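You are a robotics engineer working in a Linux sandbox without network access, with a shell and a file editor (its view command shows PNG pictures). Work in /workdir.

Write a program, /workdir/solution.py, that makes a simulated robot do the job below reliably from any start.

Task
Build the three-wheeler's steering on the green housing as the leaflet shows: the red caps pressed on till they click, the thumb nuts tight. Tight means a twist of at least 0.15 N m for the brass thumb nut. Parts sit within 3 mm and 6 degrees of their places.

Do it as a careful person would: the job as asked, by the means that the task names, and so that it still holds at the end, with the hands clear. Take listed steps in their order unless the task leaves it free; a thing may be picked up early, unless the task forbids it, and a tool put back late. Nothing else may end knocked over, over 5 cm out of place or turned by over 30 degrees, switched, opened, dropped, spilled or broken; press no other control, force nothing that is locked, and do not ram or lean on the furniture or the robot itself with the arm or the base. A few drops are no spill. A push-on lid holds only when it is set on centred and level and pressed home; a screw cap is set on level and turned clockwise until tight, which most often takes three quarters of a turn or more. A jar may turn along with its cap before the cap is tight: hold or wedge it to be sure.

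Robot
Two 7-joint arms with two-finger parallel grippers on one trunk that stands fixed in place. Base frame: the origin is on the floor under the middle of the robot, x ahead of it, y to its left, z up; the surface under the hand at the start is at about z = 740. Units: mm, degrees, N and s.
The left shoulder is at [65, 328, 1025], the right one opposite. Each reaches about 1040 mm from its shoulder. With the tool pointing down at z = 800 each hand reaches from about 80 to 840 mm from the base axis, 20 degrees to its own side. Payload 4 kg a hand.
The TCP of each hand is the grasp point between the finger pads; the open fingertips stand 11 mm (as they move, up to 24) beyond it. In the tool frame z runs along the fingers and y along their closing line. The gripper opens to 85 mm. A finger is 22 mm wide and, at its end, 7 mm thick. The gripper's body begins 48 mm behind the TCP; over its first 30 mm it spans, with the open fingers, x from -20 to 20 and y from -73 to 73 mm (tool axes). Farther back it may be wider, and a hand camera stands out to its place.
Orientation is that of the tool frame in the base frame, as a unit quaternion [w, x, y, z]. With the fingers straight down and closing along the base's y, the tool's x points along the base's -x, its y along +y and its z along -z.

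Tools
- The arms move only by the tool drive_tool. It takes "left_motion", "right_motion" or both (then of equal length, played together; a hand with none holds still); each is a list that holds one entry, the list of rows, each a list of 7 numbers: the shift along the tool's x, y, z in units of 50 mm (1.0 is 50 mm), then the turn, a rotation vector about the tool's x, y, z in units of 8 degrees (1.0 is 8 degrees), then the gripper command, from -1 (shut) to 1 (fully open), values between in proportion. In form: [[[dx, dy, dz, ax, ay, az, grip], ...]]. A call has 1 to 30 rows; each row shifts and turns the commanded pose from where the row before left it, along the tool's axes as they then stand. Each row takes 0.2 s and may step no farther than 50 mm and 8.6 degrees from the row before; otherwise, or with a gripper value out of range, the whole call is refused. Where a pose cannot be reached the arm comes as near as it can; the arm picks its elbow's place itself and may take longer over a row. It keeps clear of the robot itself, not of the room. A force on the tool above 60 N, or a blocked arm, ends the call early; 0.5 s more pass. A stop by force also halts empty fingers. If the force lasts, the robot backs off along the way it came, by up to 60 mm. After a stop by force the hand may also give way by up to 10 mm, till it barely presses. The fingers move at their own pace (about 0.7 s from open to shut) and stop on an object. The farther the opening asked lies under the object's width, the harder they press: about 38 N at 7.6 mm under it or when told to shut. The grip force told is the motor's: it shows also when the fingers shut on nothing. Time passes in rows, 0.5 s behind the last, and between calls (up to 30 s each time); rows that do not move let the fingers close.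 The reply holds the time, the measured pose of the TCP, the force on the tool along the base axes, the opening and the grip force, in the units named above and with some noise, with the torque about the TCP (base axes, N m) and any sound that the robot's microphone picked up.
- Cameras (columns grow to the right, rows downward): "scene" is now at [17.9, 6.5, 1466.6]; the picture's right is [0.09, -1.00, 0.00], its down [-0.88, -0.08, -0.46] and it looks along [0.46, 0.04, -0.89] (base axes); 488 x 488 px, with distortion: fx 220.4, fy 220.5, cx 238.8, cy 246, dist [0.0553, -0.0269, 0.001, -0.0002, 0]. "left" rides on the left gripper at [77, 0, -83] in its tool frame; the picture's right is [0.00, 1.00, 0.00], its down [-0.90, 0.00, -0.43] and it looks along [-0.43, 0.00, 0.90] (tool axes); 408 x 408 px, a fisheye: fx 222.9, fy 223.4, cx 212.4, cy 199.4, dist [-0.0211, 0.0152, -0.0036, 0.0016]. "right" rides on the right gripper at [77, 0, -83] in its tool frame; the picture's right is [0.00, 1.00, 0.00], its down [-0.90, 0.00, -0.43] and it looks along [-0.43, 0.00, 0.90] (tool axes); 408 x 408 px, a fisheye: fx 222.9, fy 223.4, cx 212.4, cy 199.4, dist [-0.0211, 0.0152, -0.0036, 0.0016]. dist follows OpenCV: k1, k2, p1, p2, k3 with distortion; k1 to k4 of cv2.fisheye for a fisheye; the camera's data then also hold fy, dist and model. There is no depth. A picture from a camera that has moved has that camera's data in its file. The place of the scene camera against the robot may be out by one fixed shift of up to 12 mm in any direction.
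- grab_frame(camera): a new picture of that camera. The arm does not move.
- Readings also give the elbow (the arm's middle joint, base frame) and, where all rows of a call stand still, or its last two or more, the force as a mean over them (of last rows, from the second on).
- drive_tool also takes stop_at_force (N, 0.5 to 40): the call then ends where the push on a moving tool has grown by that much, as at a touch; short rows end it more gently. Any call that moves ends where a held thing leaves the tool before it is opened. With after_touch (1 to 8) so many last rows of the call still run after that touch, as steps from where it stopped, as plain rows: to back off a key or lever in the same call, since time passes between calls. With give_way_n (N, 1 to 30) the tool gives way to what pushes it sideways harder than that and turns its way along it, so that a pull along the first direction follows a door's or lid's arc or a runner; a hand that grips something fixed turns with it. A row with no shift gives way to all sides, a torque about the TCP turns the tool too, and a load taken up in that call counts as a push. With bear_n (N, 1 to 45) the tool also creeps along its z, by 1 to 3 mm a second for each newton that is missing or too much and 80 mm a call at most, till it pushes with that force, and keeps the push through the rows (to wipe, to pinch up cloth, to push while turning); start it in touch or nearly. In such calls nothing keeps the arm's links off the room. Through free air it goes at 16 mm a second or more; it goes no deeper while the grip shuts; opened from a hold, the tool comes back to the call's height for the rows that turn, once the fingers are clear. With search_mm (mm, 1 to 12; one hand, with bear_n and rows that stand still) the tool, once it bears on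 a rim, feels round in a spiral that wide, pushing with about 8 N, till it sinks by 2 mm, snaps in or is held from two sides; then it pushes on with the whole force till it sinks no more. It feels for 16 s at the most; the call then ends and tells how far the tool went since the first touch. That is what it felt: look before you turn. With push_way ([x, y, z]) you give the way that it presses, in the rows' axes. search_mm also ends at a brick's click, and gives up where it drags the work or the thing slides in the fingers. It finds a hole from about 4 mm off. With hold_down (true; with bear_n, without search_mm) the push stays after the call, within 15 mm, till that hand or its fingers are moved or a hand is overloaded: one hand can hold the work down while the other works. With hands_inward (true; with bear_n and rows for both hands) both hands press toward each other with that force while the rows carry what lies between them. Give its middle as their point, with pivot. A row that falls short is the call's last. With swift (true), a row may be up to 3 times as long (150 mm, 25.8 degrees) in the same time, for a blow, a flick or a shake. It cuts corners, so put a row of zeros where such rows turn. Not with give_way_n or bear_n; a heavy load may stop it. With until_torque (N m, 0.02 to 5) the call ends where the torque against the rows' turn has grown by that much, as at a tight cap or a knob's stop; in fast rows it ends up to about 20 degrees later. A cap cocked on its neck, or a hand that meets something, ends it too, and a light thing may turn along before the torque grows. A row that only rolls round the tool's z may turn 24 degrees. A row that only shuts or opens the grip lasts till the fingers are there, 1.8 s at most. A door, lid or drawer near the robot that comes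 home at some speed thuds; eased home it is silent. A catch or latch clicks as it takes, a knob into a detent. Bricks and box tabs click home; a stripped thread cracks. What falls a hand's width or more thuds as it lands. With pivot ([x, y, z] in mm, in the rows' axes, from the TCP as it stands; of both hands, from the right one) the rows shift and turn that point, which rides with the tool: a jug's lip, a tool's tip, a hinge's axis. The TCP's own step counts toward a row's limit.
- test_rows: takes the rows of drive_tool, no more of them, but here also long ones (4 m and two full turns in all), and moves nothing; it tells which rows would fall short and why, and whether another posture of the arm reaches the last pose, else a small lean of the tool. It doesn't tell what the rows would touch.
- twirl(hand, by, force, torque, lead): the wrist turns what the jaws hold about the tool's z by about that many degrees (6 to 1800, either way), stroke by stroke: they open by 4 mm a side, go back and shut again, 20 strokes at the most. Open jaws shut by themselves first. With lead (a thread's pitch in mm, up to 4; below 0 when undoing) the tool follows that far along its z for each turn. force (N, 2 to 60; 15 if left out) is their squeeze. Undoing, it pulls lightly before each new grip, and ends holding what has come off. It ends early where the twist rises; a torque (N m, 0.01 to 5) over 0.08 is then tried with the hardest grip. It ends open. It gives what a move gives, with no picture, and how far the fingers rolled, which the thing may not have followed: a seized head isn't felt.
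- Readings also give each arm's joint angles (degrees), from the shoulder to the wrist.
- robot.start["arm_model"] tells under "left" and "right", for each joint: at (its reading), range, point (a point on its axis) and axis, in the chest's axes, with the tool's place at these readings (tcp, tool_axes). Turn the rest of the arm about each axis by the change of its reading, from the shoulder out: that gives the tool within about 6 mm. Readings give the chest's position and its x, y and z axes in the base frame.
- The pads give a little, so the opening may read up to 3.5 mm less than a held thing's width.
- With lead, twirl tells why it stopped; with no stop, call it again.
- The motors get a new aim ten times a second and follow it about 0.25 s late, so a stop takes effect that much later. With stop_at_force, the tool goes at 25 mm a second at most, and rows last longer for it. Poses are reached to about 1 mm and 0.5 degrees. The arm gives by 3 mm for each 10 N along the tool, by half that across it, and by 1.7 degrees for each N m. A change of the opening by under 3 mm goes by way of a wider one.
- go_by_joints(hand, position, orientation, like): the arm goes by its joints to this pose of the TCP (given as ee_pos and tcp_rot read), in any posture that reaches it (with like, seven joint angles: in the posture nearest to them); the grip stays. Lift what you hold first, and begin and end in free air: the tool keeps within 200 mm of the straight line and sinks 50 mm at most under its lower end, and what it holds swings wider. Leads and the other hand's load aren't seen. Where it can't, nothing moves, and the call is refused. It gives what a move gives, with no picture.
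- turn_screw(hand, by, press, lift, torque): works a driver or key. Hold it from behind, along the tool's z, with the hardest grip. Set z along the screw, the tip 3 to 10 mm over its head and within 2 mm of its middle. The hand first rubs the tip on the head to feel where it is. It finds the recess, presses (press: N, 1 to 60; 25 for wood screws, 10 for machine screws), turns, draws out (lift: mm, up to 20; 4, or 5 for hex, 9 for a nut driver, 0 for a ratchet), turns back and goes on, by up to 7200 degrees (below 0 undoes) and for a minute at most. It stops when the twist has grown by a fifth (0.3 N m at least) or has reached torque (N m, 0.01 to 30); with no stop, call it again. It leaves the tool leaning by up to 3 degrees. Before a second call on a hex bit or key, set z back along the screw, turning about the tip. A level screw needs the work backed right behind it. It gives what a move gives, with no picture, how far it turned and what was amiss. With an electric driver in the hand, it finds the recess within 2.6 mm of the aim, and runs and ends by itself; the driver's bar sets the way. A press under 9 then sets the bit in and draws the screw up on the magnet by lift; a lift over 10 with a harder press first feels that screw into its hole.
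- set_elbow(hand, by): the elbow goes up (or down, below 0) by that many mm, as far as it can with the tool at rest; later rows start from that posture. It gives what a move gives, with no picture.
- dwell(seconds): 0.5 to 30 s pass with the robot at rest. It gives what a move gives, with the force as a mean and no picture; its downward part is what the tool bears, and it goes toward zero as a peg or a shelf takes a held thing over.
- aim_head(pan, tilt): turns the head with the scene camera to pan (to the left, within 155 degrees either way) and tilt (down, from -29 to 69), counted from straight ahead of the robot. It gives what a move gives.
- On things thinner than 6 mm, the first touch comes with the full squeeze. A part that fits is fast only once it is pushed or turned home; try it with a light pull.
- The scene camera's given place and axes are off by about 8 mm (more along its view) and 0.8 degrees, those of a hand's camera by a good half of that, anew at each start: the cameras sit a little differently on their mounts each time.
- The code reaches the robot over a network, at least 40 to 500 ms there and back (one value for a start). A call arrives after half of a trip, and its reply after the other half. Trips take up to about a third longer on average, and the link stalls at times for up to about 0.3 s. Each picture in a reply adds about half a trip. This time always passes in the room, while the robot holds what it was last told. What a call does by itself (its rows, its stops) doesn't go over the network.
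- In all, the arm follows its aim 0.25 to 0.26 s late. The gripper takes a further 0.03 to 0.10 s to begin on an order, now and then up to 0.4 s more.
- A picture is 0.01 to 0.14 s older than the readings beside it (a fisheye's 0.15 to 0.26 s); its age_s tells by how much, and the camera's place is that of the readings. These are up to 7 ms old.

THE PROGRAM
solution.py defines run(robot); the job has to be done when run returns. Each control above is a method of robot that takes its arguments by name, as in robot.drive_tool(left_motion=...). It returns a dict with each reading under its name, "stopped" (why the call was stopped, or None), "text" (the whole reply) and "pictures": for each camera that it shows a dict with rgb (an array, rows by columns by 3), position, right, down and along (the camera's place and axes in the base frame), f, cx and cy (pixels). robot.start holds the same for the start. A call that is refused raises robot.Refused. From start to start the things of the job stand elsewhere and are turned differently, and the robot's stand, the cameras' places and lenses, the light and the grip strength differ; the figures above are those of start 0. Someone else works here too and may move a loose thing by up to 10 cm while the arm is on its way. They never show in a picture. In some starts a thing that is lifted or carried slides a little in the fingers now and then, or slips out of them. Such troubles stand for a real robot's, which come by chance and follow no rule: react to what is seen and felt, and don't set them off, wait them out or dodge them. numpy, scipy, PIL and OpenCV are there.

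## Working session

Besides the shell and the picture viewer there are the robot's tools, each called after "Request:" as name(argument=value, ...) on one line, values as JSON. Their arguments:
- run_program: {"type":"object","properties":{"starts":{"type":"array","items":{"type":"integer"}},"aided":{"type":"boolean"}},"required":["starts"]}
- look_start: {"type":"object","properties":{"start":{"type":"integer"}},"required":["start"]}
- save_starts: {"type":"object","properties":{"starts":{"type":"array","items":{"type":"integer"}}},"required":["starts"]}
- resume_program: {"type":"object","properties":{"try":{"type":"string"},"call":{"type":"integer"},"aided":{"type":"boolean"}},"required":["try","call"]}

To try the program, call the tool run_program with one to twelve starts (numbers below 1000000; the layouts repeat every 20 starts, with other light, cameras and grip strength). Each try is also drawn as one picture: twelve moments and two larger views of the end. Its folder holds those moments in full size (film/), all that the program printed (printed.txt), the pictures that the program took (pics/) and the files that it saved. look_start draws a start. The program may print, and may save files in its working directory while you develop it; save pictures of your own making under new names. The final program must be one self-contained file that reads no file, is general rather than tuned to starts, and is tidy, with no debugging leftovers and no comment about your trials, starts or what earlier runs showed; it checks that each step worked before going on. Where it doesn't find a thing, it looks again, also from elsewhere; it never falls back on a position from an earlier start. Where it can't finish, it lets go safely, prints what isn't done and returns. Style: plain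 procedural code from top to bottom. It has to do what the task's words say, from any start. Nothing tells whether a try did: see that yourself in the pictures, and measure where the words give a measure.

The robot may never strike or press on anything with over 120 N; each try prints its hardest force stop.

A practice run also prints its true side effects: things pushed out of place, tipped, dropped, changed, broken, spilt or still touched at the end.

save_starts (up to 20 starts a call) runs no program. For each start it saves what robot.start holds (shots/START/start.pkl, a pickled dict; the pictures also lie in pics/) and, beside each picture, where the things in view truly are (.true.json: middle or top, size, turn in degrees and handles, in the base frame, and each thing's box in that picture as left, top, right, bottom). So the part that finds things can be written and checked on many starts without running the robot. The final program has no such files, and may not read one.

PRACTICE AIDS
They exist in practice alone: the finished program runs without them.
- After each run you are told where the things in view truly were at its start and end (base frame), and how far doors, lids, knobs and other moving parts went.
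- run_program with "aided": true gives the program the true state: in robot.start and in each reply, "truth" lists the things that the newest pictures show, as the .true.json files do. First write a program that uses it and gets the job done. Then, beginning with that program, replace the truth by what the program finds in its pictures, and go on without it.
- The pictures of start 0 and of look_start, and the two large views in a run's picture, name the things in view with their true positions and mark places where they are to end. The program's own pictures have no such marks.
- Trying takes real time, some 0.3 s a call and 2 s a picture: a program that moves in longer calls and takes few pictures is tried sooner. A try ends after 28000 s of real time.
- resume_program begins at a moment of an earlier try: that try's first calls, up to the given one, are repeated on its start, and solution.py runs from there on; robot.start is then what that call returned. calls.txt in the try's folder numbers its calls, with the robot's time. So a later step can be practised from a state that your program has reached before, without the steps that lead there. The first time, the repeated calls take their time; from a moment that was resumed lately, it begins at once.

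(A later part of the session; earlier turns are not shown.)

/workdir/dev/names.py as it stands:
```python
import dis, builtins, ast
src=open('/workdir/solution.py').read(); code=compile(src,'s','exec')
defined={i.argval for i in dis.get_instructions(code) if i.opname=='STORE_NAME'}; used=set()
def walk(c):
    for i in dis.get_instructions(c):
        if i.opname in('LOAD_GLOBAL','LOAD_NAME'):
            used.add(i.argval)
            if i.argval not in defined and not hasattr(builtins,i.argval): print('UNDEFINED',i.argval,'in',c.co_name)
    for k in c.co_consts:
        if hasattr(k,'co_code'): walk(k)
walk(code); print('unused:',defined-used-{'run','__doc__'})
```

View /workdir/pics/m.png

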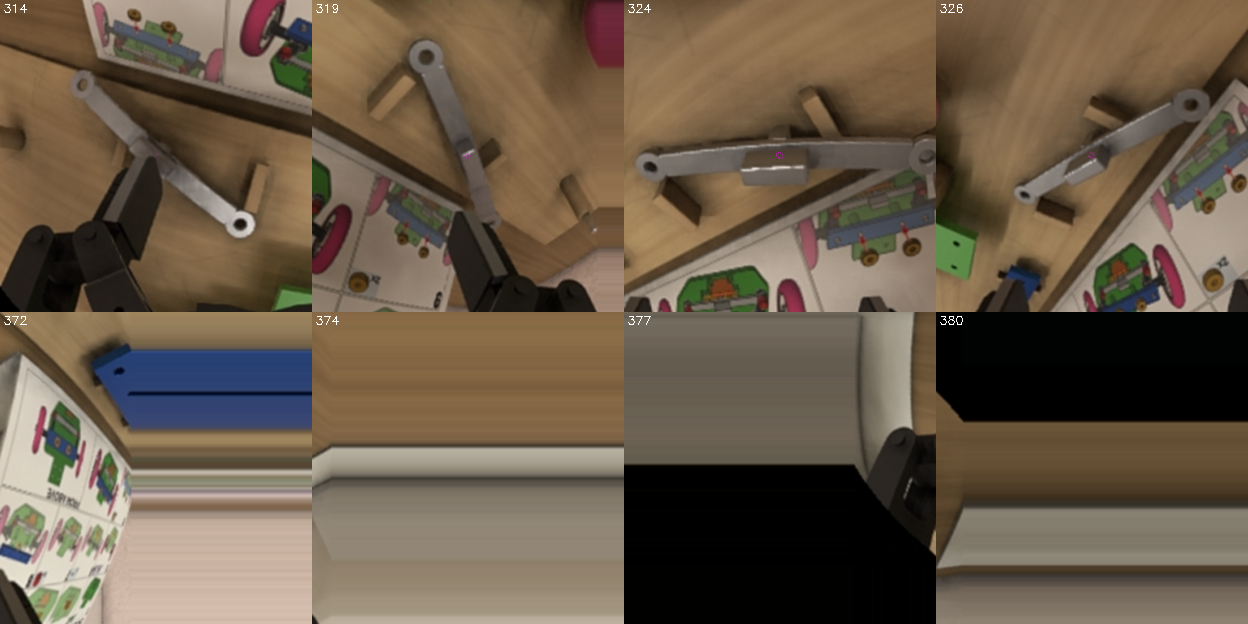

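```bash
cd /workdir && wc -l src/* && cat build.sh && ls dev runs | head -150
```

```text
  227 src/p1_shapes.py
  189 src/p2_parts.py
  239 src/p3_motion.py
  322 src/p4_vision.py
  271 src/p5_find.py
  158 src/p6_plan.py
  330 src/p7_handle.py
  138 src/p8_job.py
 1874 total
#!/bin/bash
# build.sh        -> development build with logging; build.sh final -> clean program
cd /workdir
if [ "$1" = final ]; then cat src/p*.py | grep -v '#D$' > solution.py; else cat src/p*.py dev/log.py $2 > solution.py; fi
python3 -m py_compile solution.py && wc -l solution.py; python3 dev/names.py; rm -rf __pycache__
dev:
L.sh
ba.py
base.py
block.pkl
c1.py
c10.py
c11.py
c12.py
c13.py
c14.py
c15.py
c16.py
c17.py
c2.py
c3.py
c4.py
c5.py
c6.py
c7.py
c8.py
c9.py
cap.pkl
chk.py
collect.py
d1.py
d10.py
d11.py
d12.py
d13.py
d14.py
d15.py
d2.py
d3.py
d4.py
d5.py
d6.py
d7.py
d8.py
d9.py
e1.py
e2.py
e3.py
e_hold.py
e_ident.py
e_pin.py
ed.py
ev.sh
fit_h.py
fit_h2.py
fit_k.py
fit_k2.py
fit_o.py
g.py
h.pkl
h.py
h2.pkl
iktest.py
k.pkl
knuckle.pkl
log.py
mc.py
mc_drop.pkl
mc_start.pkl
names.py
poses20.pkl
poses22.pkl
poses25.pkl
poses29.pkl
poses31.pkl
poses32.pkl
poses33.pkl
poses34.pkl
poses36.pkl
poses39.pkl
rec.py
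rod.pkl
room.py
show.py
st.py
su.py
t1.py
t2.py
t3.py
t4.py
t5.py
t_askew.py
t_drop.py
t_resume.py
t_slip.py
vt.py

runs:
002_start1
003_start0
004_start6
005_start6
006_start6
007_start6
008_start6
009_start6
010_start0
010_start2
011_start20
011_start22
011_start25
011_start29
011_start31
011_start32
011_start33
011_start34
011_start36
011_start39
012_start3
012_start4
012_start6
012_start7
013_start6
014_start1
014_start15
014_start17
014_start3
014_start4
014_start7
014_start8
014_start9
015_start0
015_start1
015_start10
015_start11
015_start12
015_start13
015_start14
015_start2
015_start4
015_start5
015_start7
015_start9
016_start3
016_start31
016_start36
016_start39
016_start6
016_start8
017_start11
017_start16
017_start18
017_start19
017_start2
017_start20
```

```bash
cd /workdir && cat src/p7*.py
```

```text
# ---------------------------------------------------------------- picking and putting down

IN_HAND = np.array([0.8, 0.5, 0.25, 0.5, 1.5, 0.7])
SLID = np.array([0.35, 0.5, 4, 0.7, 4, 1])


def carried(part, arm):
    """Bring the held part's pose up to date with the hand, and give it."""
    part.pose = tool_pose(arm) @ part.hold
    return part.pose


def right_wheel(part, move):
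    """Close the fingers that straddle a leaning wheel, moving the hand so that the wheel's foot can stay put."""
    arm, count = move.arm, int((move.begun.width - 18) / 3.4)
    feet = [min(apply(pose, part.looks[0][1].points), key=lambda point: point[2]) for pose in (move.pose, carried(part, arm))]
    path = [shifted(arm.aim, share * (feet[0] - feet[1])) for share in np.linspace(0, 1, count)]
    drive(arm, path, openings=np.linspace(move.begun.width - 3, 18, count).tolist())


def pick(part, move):
    """Close the fingers on the part, a little deeper after a miss; False if it has moved or is not gripped as planned."""
    arm, width = move.arm, move.begun.width
    tool = move.pose @ move.begun.pose
    arm.opening = opening = min(width + hand_room(tool, width, surroundings(part))[0], 85)
    if not travel(arm, backed(tool, APPROACH)):
        note("no travel")  #D
        return False
    found = fit([take_view(arm)], part.looks, part.pose, screens(part), [2, 2, 0, 0, 0, 2])
    change = found.pose[:3, 3] - part.pose[:3, 3]
    note("recheck", found.share, found.evidence, change)  #D
    if (found.evidence < -3 and found.share < 0.28) or np.linalg.norm(change) > 4:
        return False
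    deeper = 1.2 * (part.misses % 3)
    tool = shifted(tool, change / 2 - deeper * Z)
    settle(arm, backed(tool, APPROACH - 6), 0.8)
    if feel(arm, (APPROACH - 6) * tool[:3, 2]) or distance(tool_pose(arm), tool) < 3:
        settle(arm, tool)
        off = apply(inverse(tool_pose(arm)), tool[:3, 3] + deeper * Z)
        part.hold = shifted(inverse(move.grasp.pose), off * [1, 0, 1])
        if move.begun is not move.grasp:
            right_wheel(part, move)
        set_fingers(arm, 0)
    note("gripped", opening_of(arm), width, apply(inverse(arm.aim), tool_pose(arm)[:3, 3]))  #D
    if holding(arm) and abs(opening_of(arm) - move.grasp.width) < 3.5:
        part.misses = 0
        return True
    part.pose, part.misses = move.pose, part.misses + 1
    let_go(arm, opening)
    return False


def let_go(arm, opening):
    set_fingers(arm, opening)
    drive(arm, [backed(arm.aim, 25), within_reach(arm, backed(arm.aim, APPROACH))], 5, stop_at_force=15)


def lift(part, arm):
    """Raise the gripped part clear of where it lay, first drawing it out from under any overhang."""
    pose, things = carried(part, arm), surroundings(part)
    starts = [45 * (gap(part.solid, pose, *thing) < 1) for thing in things]
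    ways = [np.zeros(3)] + [turn(Z, a) @ X * far for far in (10, 20, 35, 55) for a in range(180, 540, 30)]
    load = [(part.solid, shifted(pose, 3 * Z))] + [(solid, shifted(arm.aim, 3 * Z)) for solid in hand_solids(opening_of(arm))]
    for way in ways:
        if (all(gap(part.solid, shifted(pose, way + z * Z), *thing, 130 * Z) > 0.9 for z, thing in zip(starts, things))
                and all(gap(*one, *thing, way) > min(gap(*one, *thing), 1) - 0.5 for one in load for thing in things)):
            if way.any():
                note("draw out", way)  #D
                feel(arm, 3 * Z, 12)
                feel(arm, way, 12)
            break
    on_pin = gap(part.solid, pose, FITTINGS, state.housing) < 0
    feel(arm, (max(part.entry + 4, 25) if on_pin else 25) * Z, 15, 5)
    return holding(arm)


def measure_hold(part, view):
    """Fit the part's pose in the fingers, where it may have slid down or turned; False if it is not there."""
    expected, things, closing = view.tool @ part.hold, screens(part), view.tool[:3, 1]
    level = unit(np.cross(closing, Z))
    axes = np.array([level, closing, np.cross(level, closing)]).T
    scale = 3 if is_large(part) else 1
    found = fit([view], part.looks, expected, things, scale * IN_HAND, (4, 3, 2, 2), axes)
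    guesses = [shifted(expected, -down * axes[:, 2]) for down in (0, 3, 7)]
    if part.name == "knuckle":
        wheel = fit([view], part.looks[:1], expected, things, scale * SLID, (16, 12, 8, 4), axes)
        guesses += sorted((rolled(part, wheel.pose, roll) for roll in range(0, 360, 10)),
                          key=lambda pose: -body_match(part, [view], pose, things))[:4]
    slid = max((fit([view], part.looks, guess, things, scale * SLID, (4 * scale, 4, 3, 2, 2), axes) for guess in guesses),
               key=by_evidence)
    note("hold", found.share, found.evidence, delta(view.tool, expected, found.pose), "slid", slid.share, slid.evidence, delta(view.tool, expected, slid.pose))  #D
    sunk = expected[2, 3] - slid.pose[2, 3] > 1.7 and angle(expected, slid.pose) < 60
    if slid.share > found.share + (0.15 if not sunk else 0.07 if is_large(part) else -0.05):
        found = slid
    if found.share > 0.4:
        part.hold = inverse(view.tool) @ found.pose
    part.pose = view.tool @ part.hold
    mark(view, part)  #D
    return found.share > 0.15


def put_down(part, arm, move):
    """Put the held part down as the move has it, or else just as it hangs, on the nearest free spot in reach."""
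    pose, middle = carried(part, arm), middle_of(part)
    spots = sorted(free_spots(part), key=lambda spot: np.linalg.norm(spot - middle))
    rests = [move.rest @ move.turn] if move else []
    rests += [shifted(pose, spot - [*middle[:2], lowest(part, pose)]) for spot in spots]
    tools = [shifted(rest @ inverse(part.hold), 25 * Z) for rest in rests]
    for tool in [tool for tool in tools if np.isfinite(strain(arm, tool))][:2]:
        if not holding(arm) or travel(arm, tool, part):
            break
    if holding(arm):
        set_down(part, arm)


def set_down(part, arm):
    """Lower the held part until it rests on whatever is under it, and let go."""
    for _ in range(3):
        height = lowest(part, carried(part, arm)) - TABLE_Z
        feel(arm, -(height + 6) * Z, 3, 2)
        if clearance(part.solid, carried(part, arm), surroundings(part)) < 12:
            break
    note("set down", part.pose[:3, 3], clearance(part.solid, part.pose, surroundings(part)))  #D
    let_go(arm, opening_of(arm) + max(hand_room(shifted(arm.aim, Z), opening_of(arm), surroundings(part))[0], 5))


# ---------------------------------------------------------------- fitting parts

def move_housing(pose):
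    for part in state.parts:
        if part.fitted:
            part.pose = pose @ inverse(state.housing) @ part.pose
    state.housing = pose


def track_housing(views):
    """The housing has some play in its cradle: measure it anew, more freely if it seems shifted or tipped."""
    things = [(solid, pose) for solid, pose in screens() if solid is not DECK]
    found = fit(views, HOUSING_LOOKS, state.housing, things, [2, 2, 0, 0, 0, 1.5])
    for tip in (0, 0.5) if found.share < 0.75 else ():
        moved = fit(views, HOUSING_LOOKS, state.housing, things, [10, 10, tip, tip, tip, 5], (20, 14, 8, 4, 3, 2, 2))
        note("HOUSING:", found.share, moved.share, delta(np.eye(4), np.eye(4), moved.pose))  #D
        found = moved if moved.share > found.share + 0.12 else found
    note("housing", found.share, found.evidence, delta(np.eye(4), np.eye(4), found.pose))  #D
    if found.share > 0.45:
        move_housing(found.pose)


def reseat_housing():
    """If the housing rides on its cradle's front stop, push it back with the fingertips until it drops in."""
    x, y, z = apply(state.housing, DECK.points[:, 0].min() * X)
    if z < 2.5:
        return
    note("RESEAT:", x, y, z)  #D
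    arm = nearest_arm([x, y, z])
    arm.opening = 20.0
    tool = pose_of([x - 17, y, fingertip(20) - 1.5], turn(Y, 180))
    if travel(arm, backed(tool, 30)):
        settle(arm, backed(tool, 25))
        feel(arm, -25 * Z)
        feel(arm, (-80 - x) * X, 6, 1)
        feel(arm, -6 * X)
        let_go(arm, 20)
        move_housing(np.eye(4))
        track_housing([look(arm, (0, 0, 0), 210, -arm.side * heading, 55) for heading in (60, 150, 240)])


def track_pins(views):
    """Measure the fitted knuckles, which swing freely, and give the tips of their pins."""
    tips = []
    for part in state.parts:
        if part.name == "knuckle":
            found = fit(views, part.looks, part.pose, screens(part), [6, 1.5, 0.3, 1, 0.7, 8], (8, 6, 4, 3, 2, 2))
            part.pose = found.pose if found.share > 0.45 else part.pose
            pin = fit(views, part.looks[:0:-1], part.pose, screens(part), [0.7, 0.7, 0, 0, 0, 1], (2, 2))
            tips.append(apply(pin.pose, [-50, 0, 29]))
            note("pin", found.share, apply(inverse(state.housing) @ part.pose, [-50, 0, 29]), pin.share, pin.evidence, apply(inverse(state.housing), tips[-1]))  #D
    return tips


def aim_for(part, arm):
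    """Measure the held part and its place in one picture, and give the pose it has to reach, if it is seen."""
    carried(part, arm)
    view = take_view(arm)
    track_housing([view])
    if not measure_hold(part, view):
        return None
    goal = state.housing @ part.goal
    if part.name in ("rod", "cap"):
        state.pins = track_pins([view])
    if part.name == "cap":
        goal[:2, 3] = min(state.pins, key=lambda tip: abs(tip[1] - goal[1, 3]))[:2]
    return goal


def lower(part, arm, goal, start, force=4.0):
    """Line the part up `start` above the goal and lower it until it touches; gives the height left."""
    settle(arm, shifted(goal, start * Z) @ inverse(part.hold))
    feel(arm, -(start + 3) * Z, force, 1.5)
    note("lowered", delta(np.eye(4), goal, carried(part, arm)), state.reading[arm.name + "_ft_force"], state.reading["stopped"] is not None)  #D
    return carried(part, arm)[2, 3] - goal[2, 3]


def thread_rod(part, arm, goal):
    """Hook one eye over its pin, draw that knuckle along till the other eye meets its pin, and level the rod."""
    offsets = [apply(inverse(goal), tip)[1] - 68 * side for tip, side in zip(state.pins, SIDES)]
    first = int(abs(offsets[1]) > abs(offsets[0]))
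    side = SIDES[first]
    along = unit((state.pins[0] - state.pins[1]) * [1, 1, 0])
    level = np.array([np.cross(along, Z), along, Z]).T
    tilted = level @ turn(X, -4 * side)
    hooked = pose_of([*state.pins[first][:2], goal[2, 3] + part.entry - 2], tilted) @ pose_of(-68 * side * Y)
    if lower(part, arm, hooked, 5, 2.5) > 0.3:
        return False
    middle = state.pins[1 - first] + 68 * side * along
    settle(arm, pose_of([*middle[:2], goal[2, 3] + part.entry], tilted) @ inverse(part.hold))
    tool = pose_of([*middle[:2], goal[2, 3] + part.entry - 3], level) @ inverse(part.hold)
    drive(arm, [arm.aim @ inverse(tool_pose(arm)) @ tool], 0.6, stop_at_force=2.5)
    note("levelled", delta(np.eye(4), goal, carried(part, arm)), state.reading[arm.name + "_ft_force"], state.reading[arm.name + "_wrist_torque"], state.reading["stopped"] is not None)  #D
    return carried(part, arm)[2, 3] < goal[2, 3] + part.entry - 1


def seat(part, arm, goal):
    """Lower the held part into its place, feeling round for it where it catches; True if it went home."""
    if part.name == "rod" and not thread_rod(part, arm, goal):
        return False
    height = lower(part, arm, goal, part.entry + (-2.5 if part.name == "rod" else 2.5))
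    if part.short + 1 < height < part.entry - 3:
        press(arm, 18 if part.name == "cap" else 8, height - part.short)
    if carried(part, arm)[2, 3] - goal[2, 3] > part.short + 1.8 and not clicked():
        press(arm, 15 if part.name == "cap" else 10, search_mm=3)
        note("searched", delta(np.eye(4), goal, carried(part, arm)))  #D
    x, y, height = carried(part, arm)[:3, 3] - goal[:3, 3] - part.short * Z
    if not holding(arm) or height > 5.5 or np.hypot(x, y) > (2.2 if part.name == "block" else 5):
        return False
    return clicked() or (height < 1.8 and part.name != "nut") or caught(arm)


def caught(arm):
    """Whether the held part resists a small push to the side, as it does on a pin or in a slot."""
    start = arm.aim
    free = feel(arm, 4 * X, 4, 0.7)
    drive(arm, [start], 2)
    note("caught", not free)  #D
    return not free


def clicked():
    return any("snap" in sound for sound in state.sounds)


def click_home(arm):
    """Press the cap until it is heard to click."""
    for force in (12, 22, 35):
        if not clicked():
            press(arm, force)
    return clicked()


def tighten(part, arm):
    """Twirl the nut down its stud, gripped anew on the stud's axis, until it takes the full twist."""
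    stud = state.housing @ part.goal
    for _ in range(6):
        set_fingers(arm, 34)
        roll = stud[:3, :3].T @ arm.aim[:3, :3]
        settle(arm, stud @ pose_of((fingertip(24) - 0.5) * Z, up_turn(-roll[:, 2]) @ roll), 0.5)
        set_fingers(arm, 0)
        if abs(opening_of(arm) - 24) > 3:
            return False
        press(arm, 6)
        state.reading = state.robot.twirl(hand=arm.name, by=1080, force=20, torque=0.25, lead=1.0)
        arm.aim, arm.opening = tool_pose(arm), opening_of(arm)
        note("twirled", tool_pose(arm)[:3, 3] - stud[:3, 3], state.reading.get("fingers rolled"))  #D
        if "rose to the torque" in (state.reading["stopped"] or ""):
            return True
    return False


def insert(part, arm):
    """Bring the held part to its place, fix it there and let go; False if it would not go in."""
    above = shifted(state.housing @ part.goal, (part.entry + 14) * Z)
    state.sounds.clear()
    done = False
    if travel(arm, above @ inverse(part.hold), part):
        for attempt in range(5):
            goal = aim_for(part, arm)
            if goal is None:
                break
            goal = shifted(goal, turn(Z, 90 * attempt) @ X * 0.7 * (attempt > 0))
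            done = seat(part, arm, goal) and (part.name != "cap" or click_home(arm))
            if done or not holding(arm):
                break
            feel(arm, (above[2, 3] - carried(part, arm)[2, 3]) * Z, 20)
    if not done:
        return False
    done = part.name != "nut" or tighten(part, arm)
    width = opening_of(arm)
    let_go(arm, width + max(hand_room(shifted(arm.aim, Z), width, surroundings(part))[0], 4.5))
    part.pose, part.fast = goal, done and part.name in ("cap", "nut")
    return done


def steady(view):
    """Correct a view's camera place by the housing's outline in it."""
    things = [(solid, pose) for solid, pose in screens() if solid is not DECK]
    found = fit([view], HOUSING_LOOKS, state.housing, things, [1, 1, 0.5, 0.2, 0.2, 0.3], (3, 2, 2))
    view.pose = state.housing @ inverse(found.pose) @ view.pose
    view.eye = view.pose[:3, 3]


def sits_right(part):
    """Look at the part's place from several sides and tell whether the part sits there."""
    goal, views = state.housing @ part.goal, []
    arm = max(state.arms.values(), key=lambda one: distance(one.aim, one.home))
    for sides, margin in ((((50, 55), (110, 75), (250, 60)), 0.8), (((180, 45), (90, 40)), 1)):
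        views += [look(arm, goal[:3, 3], 175, -arm.side * heading, pitch) for heading, pitch in sides]
        track_housing(views)
        for view in views:
            steady(view)
        goal = state.housing @ part.goal
        found = fit(views, part.looks, goal, screens(part), [2, 2, 1.5, 3, 3, 6])
        part.pose = found.pose
        tilt = np.degrees(np.arccos(min(part.pose[2, 2], 1)))
        note("sits", found.share, found.evidence, delta(np.eye(4), goal, part.pose))  #D
        [mark(view, part) for view in views]  #D
        if found.share > 0.45 and distance(part.pose, goal) < 3 * margin and tilt < 6 * margin and angle(part.pose, goal) < 12:
            return part.name != "knuckle" or right_way_round(part, views)
    return False
```

```bash
cd /workdir && cat src/p8*.py src/p5*.py
```

```text
# ---------------------------------------------------------------- the job

COCKED = {"knuckle": 2.5, "plate": 0.6}


def carry_out(part, move, aside=False):
    """Pick the part and take it where the move leads; True if it was fitted."""
    arm, grasp = move.arm, move.grasp
    note("MOVE", arm.name, grasp.width, grasp.kind, "cost", move.cost, "stand", round(angle(move.begun.pose, grasp.pose)), "tool", (move.pose @ grasp.pose)[:3, 2], "rest", None if move.rest is None else (move.rest[:3, 3], move.rest[2, :3]))  #D
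    if not pick(part, move):
        return False
    if lift(part, arm):
        measure_hold(part, take_view(arm))
        cocked = opening_of(arm) > grasp.width + COCKED.get(part.name, 1.8)
        if cocked or distance(inverse(part.hold), grasp.pose) > 4 or angle(inverse(part.hold), grasp.pose) > 8:
            move = replan(part, arm, grasp, aside or cocked)
            note("REPLAN", cocked, move and (move.cost, move.rest is None))  #D
        if move and move.rest is None:
            part.hold = part.hold @ inverse(move.turn)
            if insert(part, arm):
                return True
            grasp.cost += 2
            move = holding(arm) and replan(part, arm, grasp, True)
    if holding(arm):
        put_down(part, arm, move)
    if arm.opening == 0:
        note("LOST")  #D
        carried(part, arm)
        let_go(arm, 30)
    return False


def loose_parts(but):
    return [part for part in state.parts if part is not but and part.pose is not None and not part.fitted]


def put_aside(part):
    """Move a loose part to free ground; False if no hand can get at it."""
    move = locate(part) and plan(part, aside=True)
    if move:
        carry_out(part, move, aside=True)
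    return bool(move)


def make_room(part):
    """Move the nearest loose part out of the way of one that no hand can get at."""
    for other in sorted(loose_parts(part), key=lambda other: gap(other.solid, other.pose, part.solid, part.pose))[:2]:
        if gap(other.solid, other.pose, part.solid, part.pose) < 80 and put_aside(other):
            return


def clear_place(part):
    """Take a loose part away that lies where this one is to go."""
    for other in loose_parts(part):
        if gap(part.solid, state.housing @ part.goal, other.solid, other.pose, part.entry * Z) < 1:
            note("CLEAR:", other.name)  #D
            put_aside(other)


def attempt(part):
    """Find the part and make its next move; True once it sits in its place, None if nothing could be tried."""
    note("=====", part.name, part.goal[1, 3])  #D
    reseat_housing()
    clear_place(part)
    if not locate(part):
        note("NOT FOUND")  #D
        return None
    compare(part)  #D
    off = distance(part.pose, state.housing @ part.goal)
    if part.fast and off < 10:
        return bool(off < 3) or None
    move = plan(part)
    if not move:
        note("NO PLAN")  #D
        make_room(part)
    return bool(move) and carry_out(part, move) and sits_right(part)


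def free_hands():
    """Set down whatever a hand still holds, and take both hands away."""
    for arm in sorted(state.arms.values(), key=lambda one: -distance(one.aim, one.home)):
        arm.aim = tool_pose(arm)
        if holding(arm):
            feel(arm, (TABLE_Z - arm.aim[2, 3]) * Z, 3, 2)
            let_go(arm, opening_of(arm) + 8)
        travel(arm, arm.home)


def install(part):
    """Fit one part, starting over from where it then lies whenever a step fails."""
    outcomes = []
    while True not in outcomes and len(outcomes) < 16 and outcomes.count(None) < 3:
        try:
            outcomes.append(attempt(part))
        except state.robot.Refused as refusal:
            print("The robot refused a move:", refusal)
            outcomes.append(False)
            free_hands()
    compare(part)  #D
    return outcomes[-1] is True


def take_stock():
    """Find the housing, calibrate both hand cameras on it and note where all parts lie."""
    for arm in state.arms.values():
        set_posture(arm, arm.home)
    place = spot_housing()
    if place is None:
        return False
    state.cloth = [solid_of(box(-400, 400, -600, 600, TABLE_Z, 55))]
    views = []
    for arm in state.arms.values():
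        set_board(arm, pose_of(place))
    for arm in state.arms.values():
        own = calibrate(arm) or calibrate(arm)
        note("board", arm.board[:3, 3], turn_vector(arm.board[:3, :3]), arm.lens, turn_vector(arm.lens_turn), arm.tint)  #D
        if not own:
            return False
        views += own
    state.cloth = spot_cloth(views)
    survey(state.parts, views)
    [compare(part) for part in state.parts]  #D
    return True


def run(robot):
    wake(robot)
    if take_stock():
        for part in state.parts:
            checkpoint(part)  #D
            part.fitted = install(part)
            if not part.fitted:
                break
    else:
        print("The green housing was not found.")
    free_hands()
    missing = [part.name for part in state.parts if not part.fitted]
    print("Not fitted: " + ", ".join(missing) if missing else "The steering is built.")
# ---------------------------------------------------------------- finding the parts

def screens(*but):
    """What can hide a part from a camera."""
    return [(solid, pose) for solid, pose in surroundings(*but)
            if not any(solid is other for other in (TABLE, WALLS, *state.cloth))]


def table_mask(view):
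    """The pixels that show the table, not the hand, the leaflet or the room around."""
    if "table" not in view.maps:
        size = view.rgb.shape[0]
        grid = np.stack(np.meshgrid(*[np.arange(4, size, 8)] * 2), -1)
        ways = rays(view, grid.reshape(-1, 2))
        points = at_height(view, ways, BOARD_Z)
        seen = (ways[:, 2] < -0.35) & (np.abs(points[:, :2]) < [410, 610]).all(1)
        seen[seen] = in_sight(view, points[seen], [(LEAFLET, np.eye(4))])
        view.maps["table"] = cv2.resize(seen.reshape(grid.shape[:2]).astype(np.float32), (size, size)) > 0.6
    return view.maps["table"]


def sightings(part, views):
    """Where the views agree on a patch of this part's colour and size, the surest places first."""
    colour, solid = part.looks[0]
    least, middle, most = np.sort(np.ptp(solid.points, axis=0))
    others = [(other.solid, other.pose) for other in state.parts if other is not part and other.pose is not None]
    others += [(FITTINGS, state.housing)] if colour == "silver" else []
    lines = []
    for view in views:
        for ray, spread in patches(view, colour, table_mask(view)):
            for floor in (0, BOARD_Z, TABLE_Z):
                place = at_height(view, ray, floor + 0.45 * middle)
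                if ground(place) > floor - 1:
                    break
            away = np.linalg.norm(place - view.eye)
            area = spread * away ** 2
            if 0.5 * least * middle < area < 2 * middle * most and not hidden(view.eye, (place + 8 * ray)[None], others)[0]:
                lines.append((place, np.eye(3) - np.outer(ray, ray), min(area, least * most) / away))
    if not lines:
        return []
    points, across, weights = map(np.array, zip(*lines))
    near, places = 6 + 0.1 * most, []
    while weights.max() > 0 and len(places) < 8:
        tries = []
        for point in points[weights > 0]:
            place = point
            for scale in (2, 1, 1):
                misses = np.linalg.norm(np.einsum("nij,nj->ni", across, points - place), axis=1)
                votes = weights / (1 + (misses / near / scale) ** 6)
                pulls = across * (votes / votes.sum())[:, None, None]
                place = np.linalg.solve(pulls.sum(0) + 0.003 * np.eye(3), np.einsum("nij,nj->i", pulls, points) + 0.003 * point)
            tries.append((votes.sum(), place, misses < max(near, misses[weights > 0].min() + 1)))
        _, place, used = max(tries, key=lambda one: one[0])
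        places.append(np.array([*place[:2], max(place[2], ground(place) + least / 2)]))
        weights = weights * ~used
    return places


def fill(views, looks, pose):
    """How much of the outline's inside has the right colour in the views."""
    colour, solid = looks[0]
    inside = apply(pose, np.vstack([middle + share * (lump[::len(lump) // 24 + 1] - middle)
                                    for lump, middle in zip(solid.lumps, solid.middles) for share in (0.6, 0.85)]))
    return np.mean([sample(colour_map(view, colour, False), project(view, inside)[None]).mean() for view in views])


def centred(part, rotation, place):
    return pose_of(place - rotation @ part.looks[0][1].middles[0], rotation)


def on_holder(place):
    return BOARD_Z + 1 < ground(place) < BOARD_Z + 9


def may_lean(part, pose):
    """Whether a part that lies flat in this pose has anything beside it to lean on, or rocks as the rod does."""
    beside = clearance(part.solid, shifted(pose, 6 * Z), surroundings(part)) < 3.5
    return part.name == "rod" or (beside and not on_holder(pose[:3, 3])) or lowest(part, pose) > ground(pose[:3, 3]) + 2


def borne(part, found):
    """The fit, marked down if it would have the part sink into the ground or hang in the air."""
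    sunk = -clearance(part.solid, found.pose, [(TABLE, np.eye(4)), (BOARD, np.eye(4)), (DECK, state.housing)])
    found.share -= 0.15 * ramp(max(sunk, clearance(part.solid, found.pose, surroundings(part))), 1.5, 3.5)
    return found


def identify_plain(part, views, place, things):
    """Try every way a part can lie flat; let it lean only if that fits clearly better."""
    flats = []
    for up in part.rests[:1 if on_holder(place) else None]:
        guesses = []
        for yaw in range(0, 360, 15):
            guess = pose_of(rotation=turn(Z, yaw) @ up_turn(up))
            if all(np.sum(guess * (other @ part.turns), axis=(1, 2)).max() < 3.97 for other in guesses):
                guesses.append(guess)
        guesses = sorted((shifted(guess, place) for guess in guesses), key=lambda pose: -fill(views, part.looks, pose))
        flats += [fit(views[:3], part.looks, guess, things, LYING, (10, 6, 3)) for guess in guesses[:2]]
    goal = state.housing @ part.goal
    if np.hypot(*(place - goal[:3, 3])[:2]) < 20:
        flats += [fit(views[:3], part.looks, shifted(goal, z * Z), things, LYING, (6, 3)) for z in (0, 5, 10)]
    best = [one.pose for one in sorted(flats, key=by_evidence)[-4:]]
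    flat = max((borne(part, fit(views, part.looks, pose, things, LYING, (4, 2))) for pose in best),
               key=lambda one: one.share + 0.05 * (one.pose[2, 2] > 0.9))
    leaning = max((borne(part, fit(views, part.looks, pose, things, FREE, (8, 6, 4, 3, 2, 2))) for pose in best),
                  key=by_evidence)
    margin = 0.2 if part.name == "plate" else 0.08
    return leaning if leaning.share > flat.share + margin and may_lean(part, flat.pose) else flat


def rolled(part, pose, degrees):
    """A knuckle's pose turned about its wheel's axle."""
    return pose @ turned_about(np.eye(4), part.looks[0][1].middles[0], turn(Y, degrees))


def body_match(part, views, pose, things):
    """How many more of the visible spots on a knuckle's body are black than are not."""
    spots = apply(pose, [[x, 0, 10.3] for x in range(-52, 0, 6)] + [[0, 0, z] for z in (4, 12, 20)])
    things = things + [(part.looks[0][1], pose)]
    return sum((sample(colour_map(view, "black"), project(view, spots)[None])[0] - 0.6) @ in_sight(view, spots, things)
               for view in views)


def identify_knuckle(part, views, place, things):
    """Fit the wheel first, then find on which side of it the body sits and how it is turned."""
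    guesses = [centred(part, turn(Z, yaw) @ turn(X, lean), place)
               for lean, yaw in [(90, 0)] + [(30, yaw) for yaw in range(0, 360, 30)]]
    wheel = best_fit(views, part.looks[:1], guesses, things, FREE, (16, 12, 8, 4))
    if wheel.share < 0.4:
        return wheel
    guesses = [rolled(part, wheel.pose @ turned_about(np.eye(4), part.looks[0][1].middles[0], flip), roll)
               for flip in HALF_TURNS[:2] for roll in range(0, 360, 15)]
    guesses = [guess for guess in guesses if lowest(part, guess) > TABLE_Z - 9] or guesses
    guesses.sort(key=lambda pose: -body_match(part, views, pose, things))
    return max((fit(views, part.looks, guess, things, FREE) for guess in guesses[:5]), key=by_evidence)


def identify(part, views, place):
    """The part's most likely pose with its middle near this place, from the views that show it best."""
    probes = place + radius_of(part) * box(-0.5, 0.5, -0.5, 0.5, 0, 0.2)
    views = sorted(views, key=lambda view: np.linalg.norm(view.eye - place)
                   / (in_sight(view, probes, screens(part)).mean() ** 2 + 0.01))[:4]
    things = in_the_way(screens(part), [view.eye for view in views], place, radius_of(part) + 5)
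    found = (identify_knuckle if part.name == "knuckle" else identify_plain)(part, views, place, things)
    middle = apply(found.pose, part.looks[0][1].middles[0])
    on_its_pin = np.hypot(*(middle - (state.housing @ part.goal)[:3, 3])[:2]) < 5 and middle[2] > 0
    if middle[2] < TABLE_Z or (inside(middle, screens(part)) and not on_its_pin):
        found.share = 0
    elif part.name != "knuckle":
        found.share *= ramp(max(fill([view], part.looks, found.pose) for view in views), 0.2, 0.6)
    return found


def mirrored(pose):
    """Where the other knuckle would be if its wheel and arm lay as this one's do."""
    return pose @ pose_of(24 * Z, turn(X, 180))


def survey(parts, views):
    """Give each of these parts its pose from the views; twins go to the side of their places."""
    for name in ("knuckle", "plate", "cap", "block", "rod", "bush", "nut", "reflector"):
        twins, fits = [part for part in parts if part.name == name], []
        for place in sightings(twins[0], views)[:len(twins) + 4] if twins else []:
            if sum(found.share > 0.8 for found in fits) < len(twins):
                fits.append(identify(twins[0], views, place))
        poses = []
        for found in sorted(fits, key=lambda found: -found.share):
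            if found.share > 0.5 and all(gap(twins[0].solid, found.pose, twins[0].solid, pose) > -2 for pose in poses):
                poses.append(found.pose)
        for part, pose in zip(twins, sorted(poses[:len(twins)], key=lambda pose: -pose[1, 3])):
            part.pose = mirrored(pose) if name == "knuckle" and part is not twins[0] else pose


def spot_cloth(views):
    """The heap of cloth beside the board, if there is one, as a solid to keep clear of."""
    masks = [(colour_map(view, "teal") > 0.5) & table_mask(view) for view in views]
    view, mask = max(zip(views, masks), key=lambda pair: pair[1].sum())
    if mask.sum() < 1500:
        return []
    rim = max(cv2.findContours(mask.astype(np.uint8), cv2.RETR_EXTERNAL, cv2.CHAIN_APPROX_NONE)[0], key=len)
    foot = at_height(view, rays(view, cv2.convexHull(rim)[:, 0]), TABLE_Z + 25) - 25 * Z
    return [solid_of(np.vstack([foot, foot - 30 * unit(foot - foot.mean(0)) + 70 * Z]))]


def examine(part, place, again=True):
    """Look closely from several sides for the part near this place; True if it is found."""
    arm, views, found = nearest_arm(place), [], None
    sides = [(-arm.side * heading, pitch) for heading, pitch in ((125, 55), (180, 85), (235, 55), (80, 50), (180, 45))]
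    if part.name == "knuckle":
        x, y, _ = middle_of(part) - apply(part.pose, 12 * Z)
        sides[:3] = [(np.degrees(np.arctan2(y, x)) + aside, 42) for aside in (-70, 0, 70)]
    for heading, pitch in sides:
        views.append(look(arm, place, 200 if is_large(part) else 165, heading, pitch, screens(part), views))
        if len(views) < 3:
            continue
        places = sorted(sightings(part, views)[:4], key=lambda other: np.linalg.norm(other - place))
        fits = [identify(part, views, other) for other in places[:2] + [place] if np.linalg.norm(other - place) < 160]
        found = max(fits, key=lambda one: one.share * (one.evidence > 10))
        if found.share > 0.72:
            break
    if found.share < 0.52 or found.evidence < 10:
        return False
    part.pose = found.pose
    if again and (np.linalg.norm(middle_of(part) - place) > 35 or found.share < 0.65):
        return examine(part, middle_of(part), False)
    above_ground = lowest(part, part.pose) - ground(middle_of(part))
    if abs(above_ground) < 2.5 and not is_large(part):
        part.pose = shifted(part.pose, -above_ground * Z)
    if part.name == "cap" and not on_holder(middle_of(part)):
        find_hole(part, arm, views)
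    return part.name != "knuckle" or right_way_round(part, views)


def find_hole(part, arm, views):
    """A cap's outline is the same from both ends: turn its pose so that its foot is the end with the dark hole."""
    x, y, z = part.pose[:3, 2]
    if abs(z) < 0.7:
        views = views + [look(arm, middle_of(part), 165, np.degrees(np.arctan2(y * s, x * s)), 38) for s in SIDES]
    vote = 0
    for view in views:
        end = np.sign(part.pose[:3, 2] @ (view.eye - middle_of(part)))
        facing = abs(part.pose[:3, 2] @ unit(view.eye - middle_of(part)))
        hole, rim = (apply(part.pose, cylinder(0, 0, radius, 6 * end, 6 * end, 8)) for radius in (1, 5))
        if facing > 0.45 and in_sight(view, hole, screens(part)).all():
            dark, light = (np.median(sample(view.rgb, project(view, ring)[None])[0, :, 0]) for ring in (hole, rim))
            vote += end * facing * (dark / light - 0.85)
            note("hole", end, facing, dark / light)  #D
    if vote < 0:
        part.pose = part.pose @ pose_of(rotation=turn(Y, 180))


def right_way_round(part, views):
    """Tell the two mirror knuckles apart by their pins; if they were mixed up, swap them and say False."""
    twin = next(other for other in state.parts if other.name == part.name and other is not part)
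    own, other = (fit(views, one.looks, pose, screens(part), FREE) for one, pose in ((part, part.pose), (twin, mirrored(part.pose))))
    if twin.fitted or other.evidence < own.evidence + 8:
        return True
    part.pose, twin.pose = None if twin.pose is None else mirrored(twin.pose), other.pose
    return False


def nook_views(arm):
    """Close views over the housing and under its rim, on this arm's side."""
    views = []
    for x, y, z, heading, pitch in ((-40, 30, 5, 150, 50), (-80, 65, -34, 180, 80), (-45, 85, -34, 50, 45),
                                    (-10, 85, -34, 90, 55), (30, 80, -34, 140, 45), (70, 35, -34, 100, 45),
                                    (130, 60, -34, 90, 70), (190, 130, -34, 80, 60)):
        views.append(look(arm, (x, y * arm.side, z), 200, -arm.side * heading, pitch, screens(), views))
    return views


def locate(part):
    """Find the part where it was last seen, or else anywhere on the table, or in the nooks round the housing."""
    last = np.zeros(3) if part.pose is None else middle_of(part)
    if part.pose is not None and examine(part, np.array([*last[:2], min(last[2], ground(last) + 45)])):
        return True
    first = nearest_arm(last)
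    for search in (overview, nook_views):
        for arm in (first, state.arms[-first.side]):
            part.pose = None
            views = search(arm)
            fits = [identify(part, views, place) for place in sightings(part, views)]
            note("SEARCH:", arm.name, search.__name__, [(round(f.share, 2), f.pose[:3, 3]) for f in fits])  #D
            for found in sorted(fits, key=lambda one: -one.share)[:2]:
                part.pose = found.pose
                if found.share > 0.2 and examine(part, middle_of(part)):
                    return True
    part.pose = None
    return False
```

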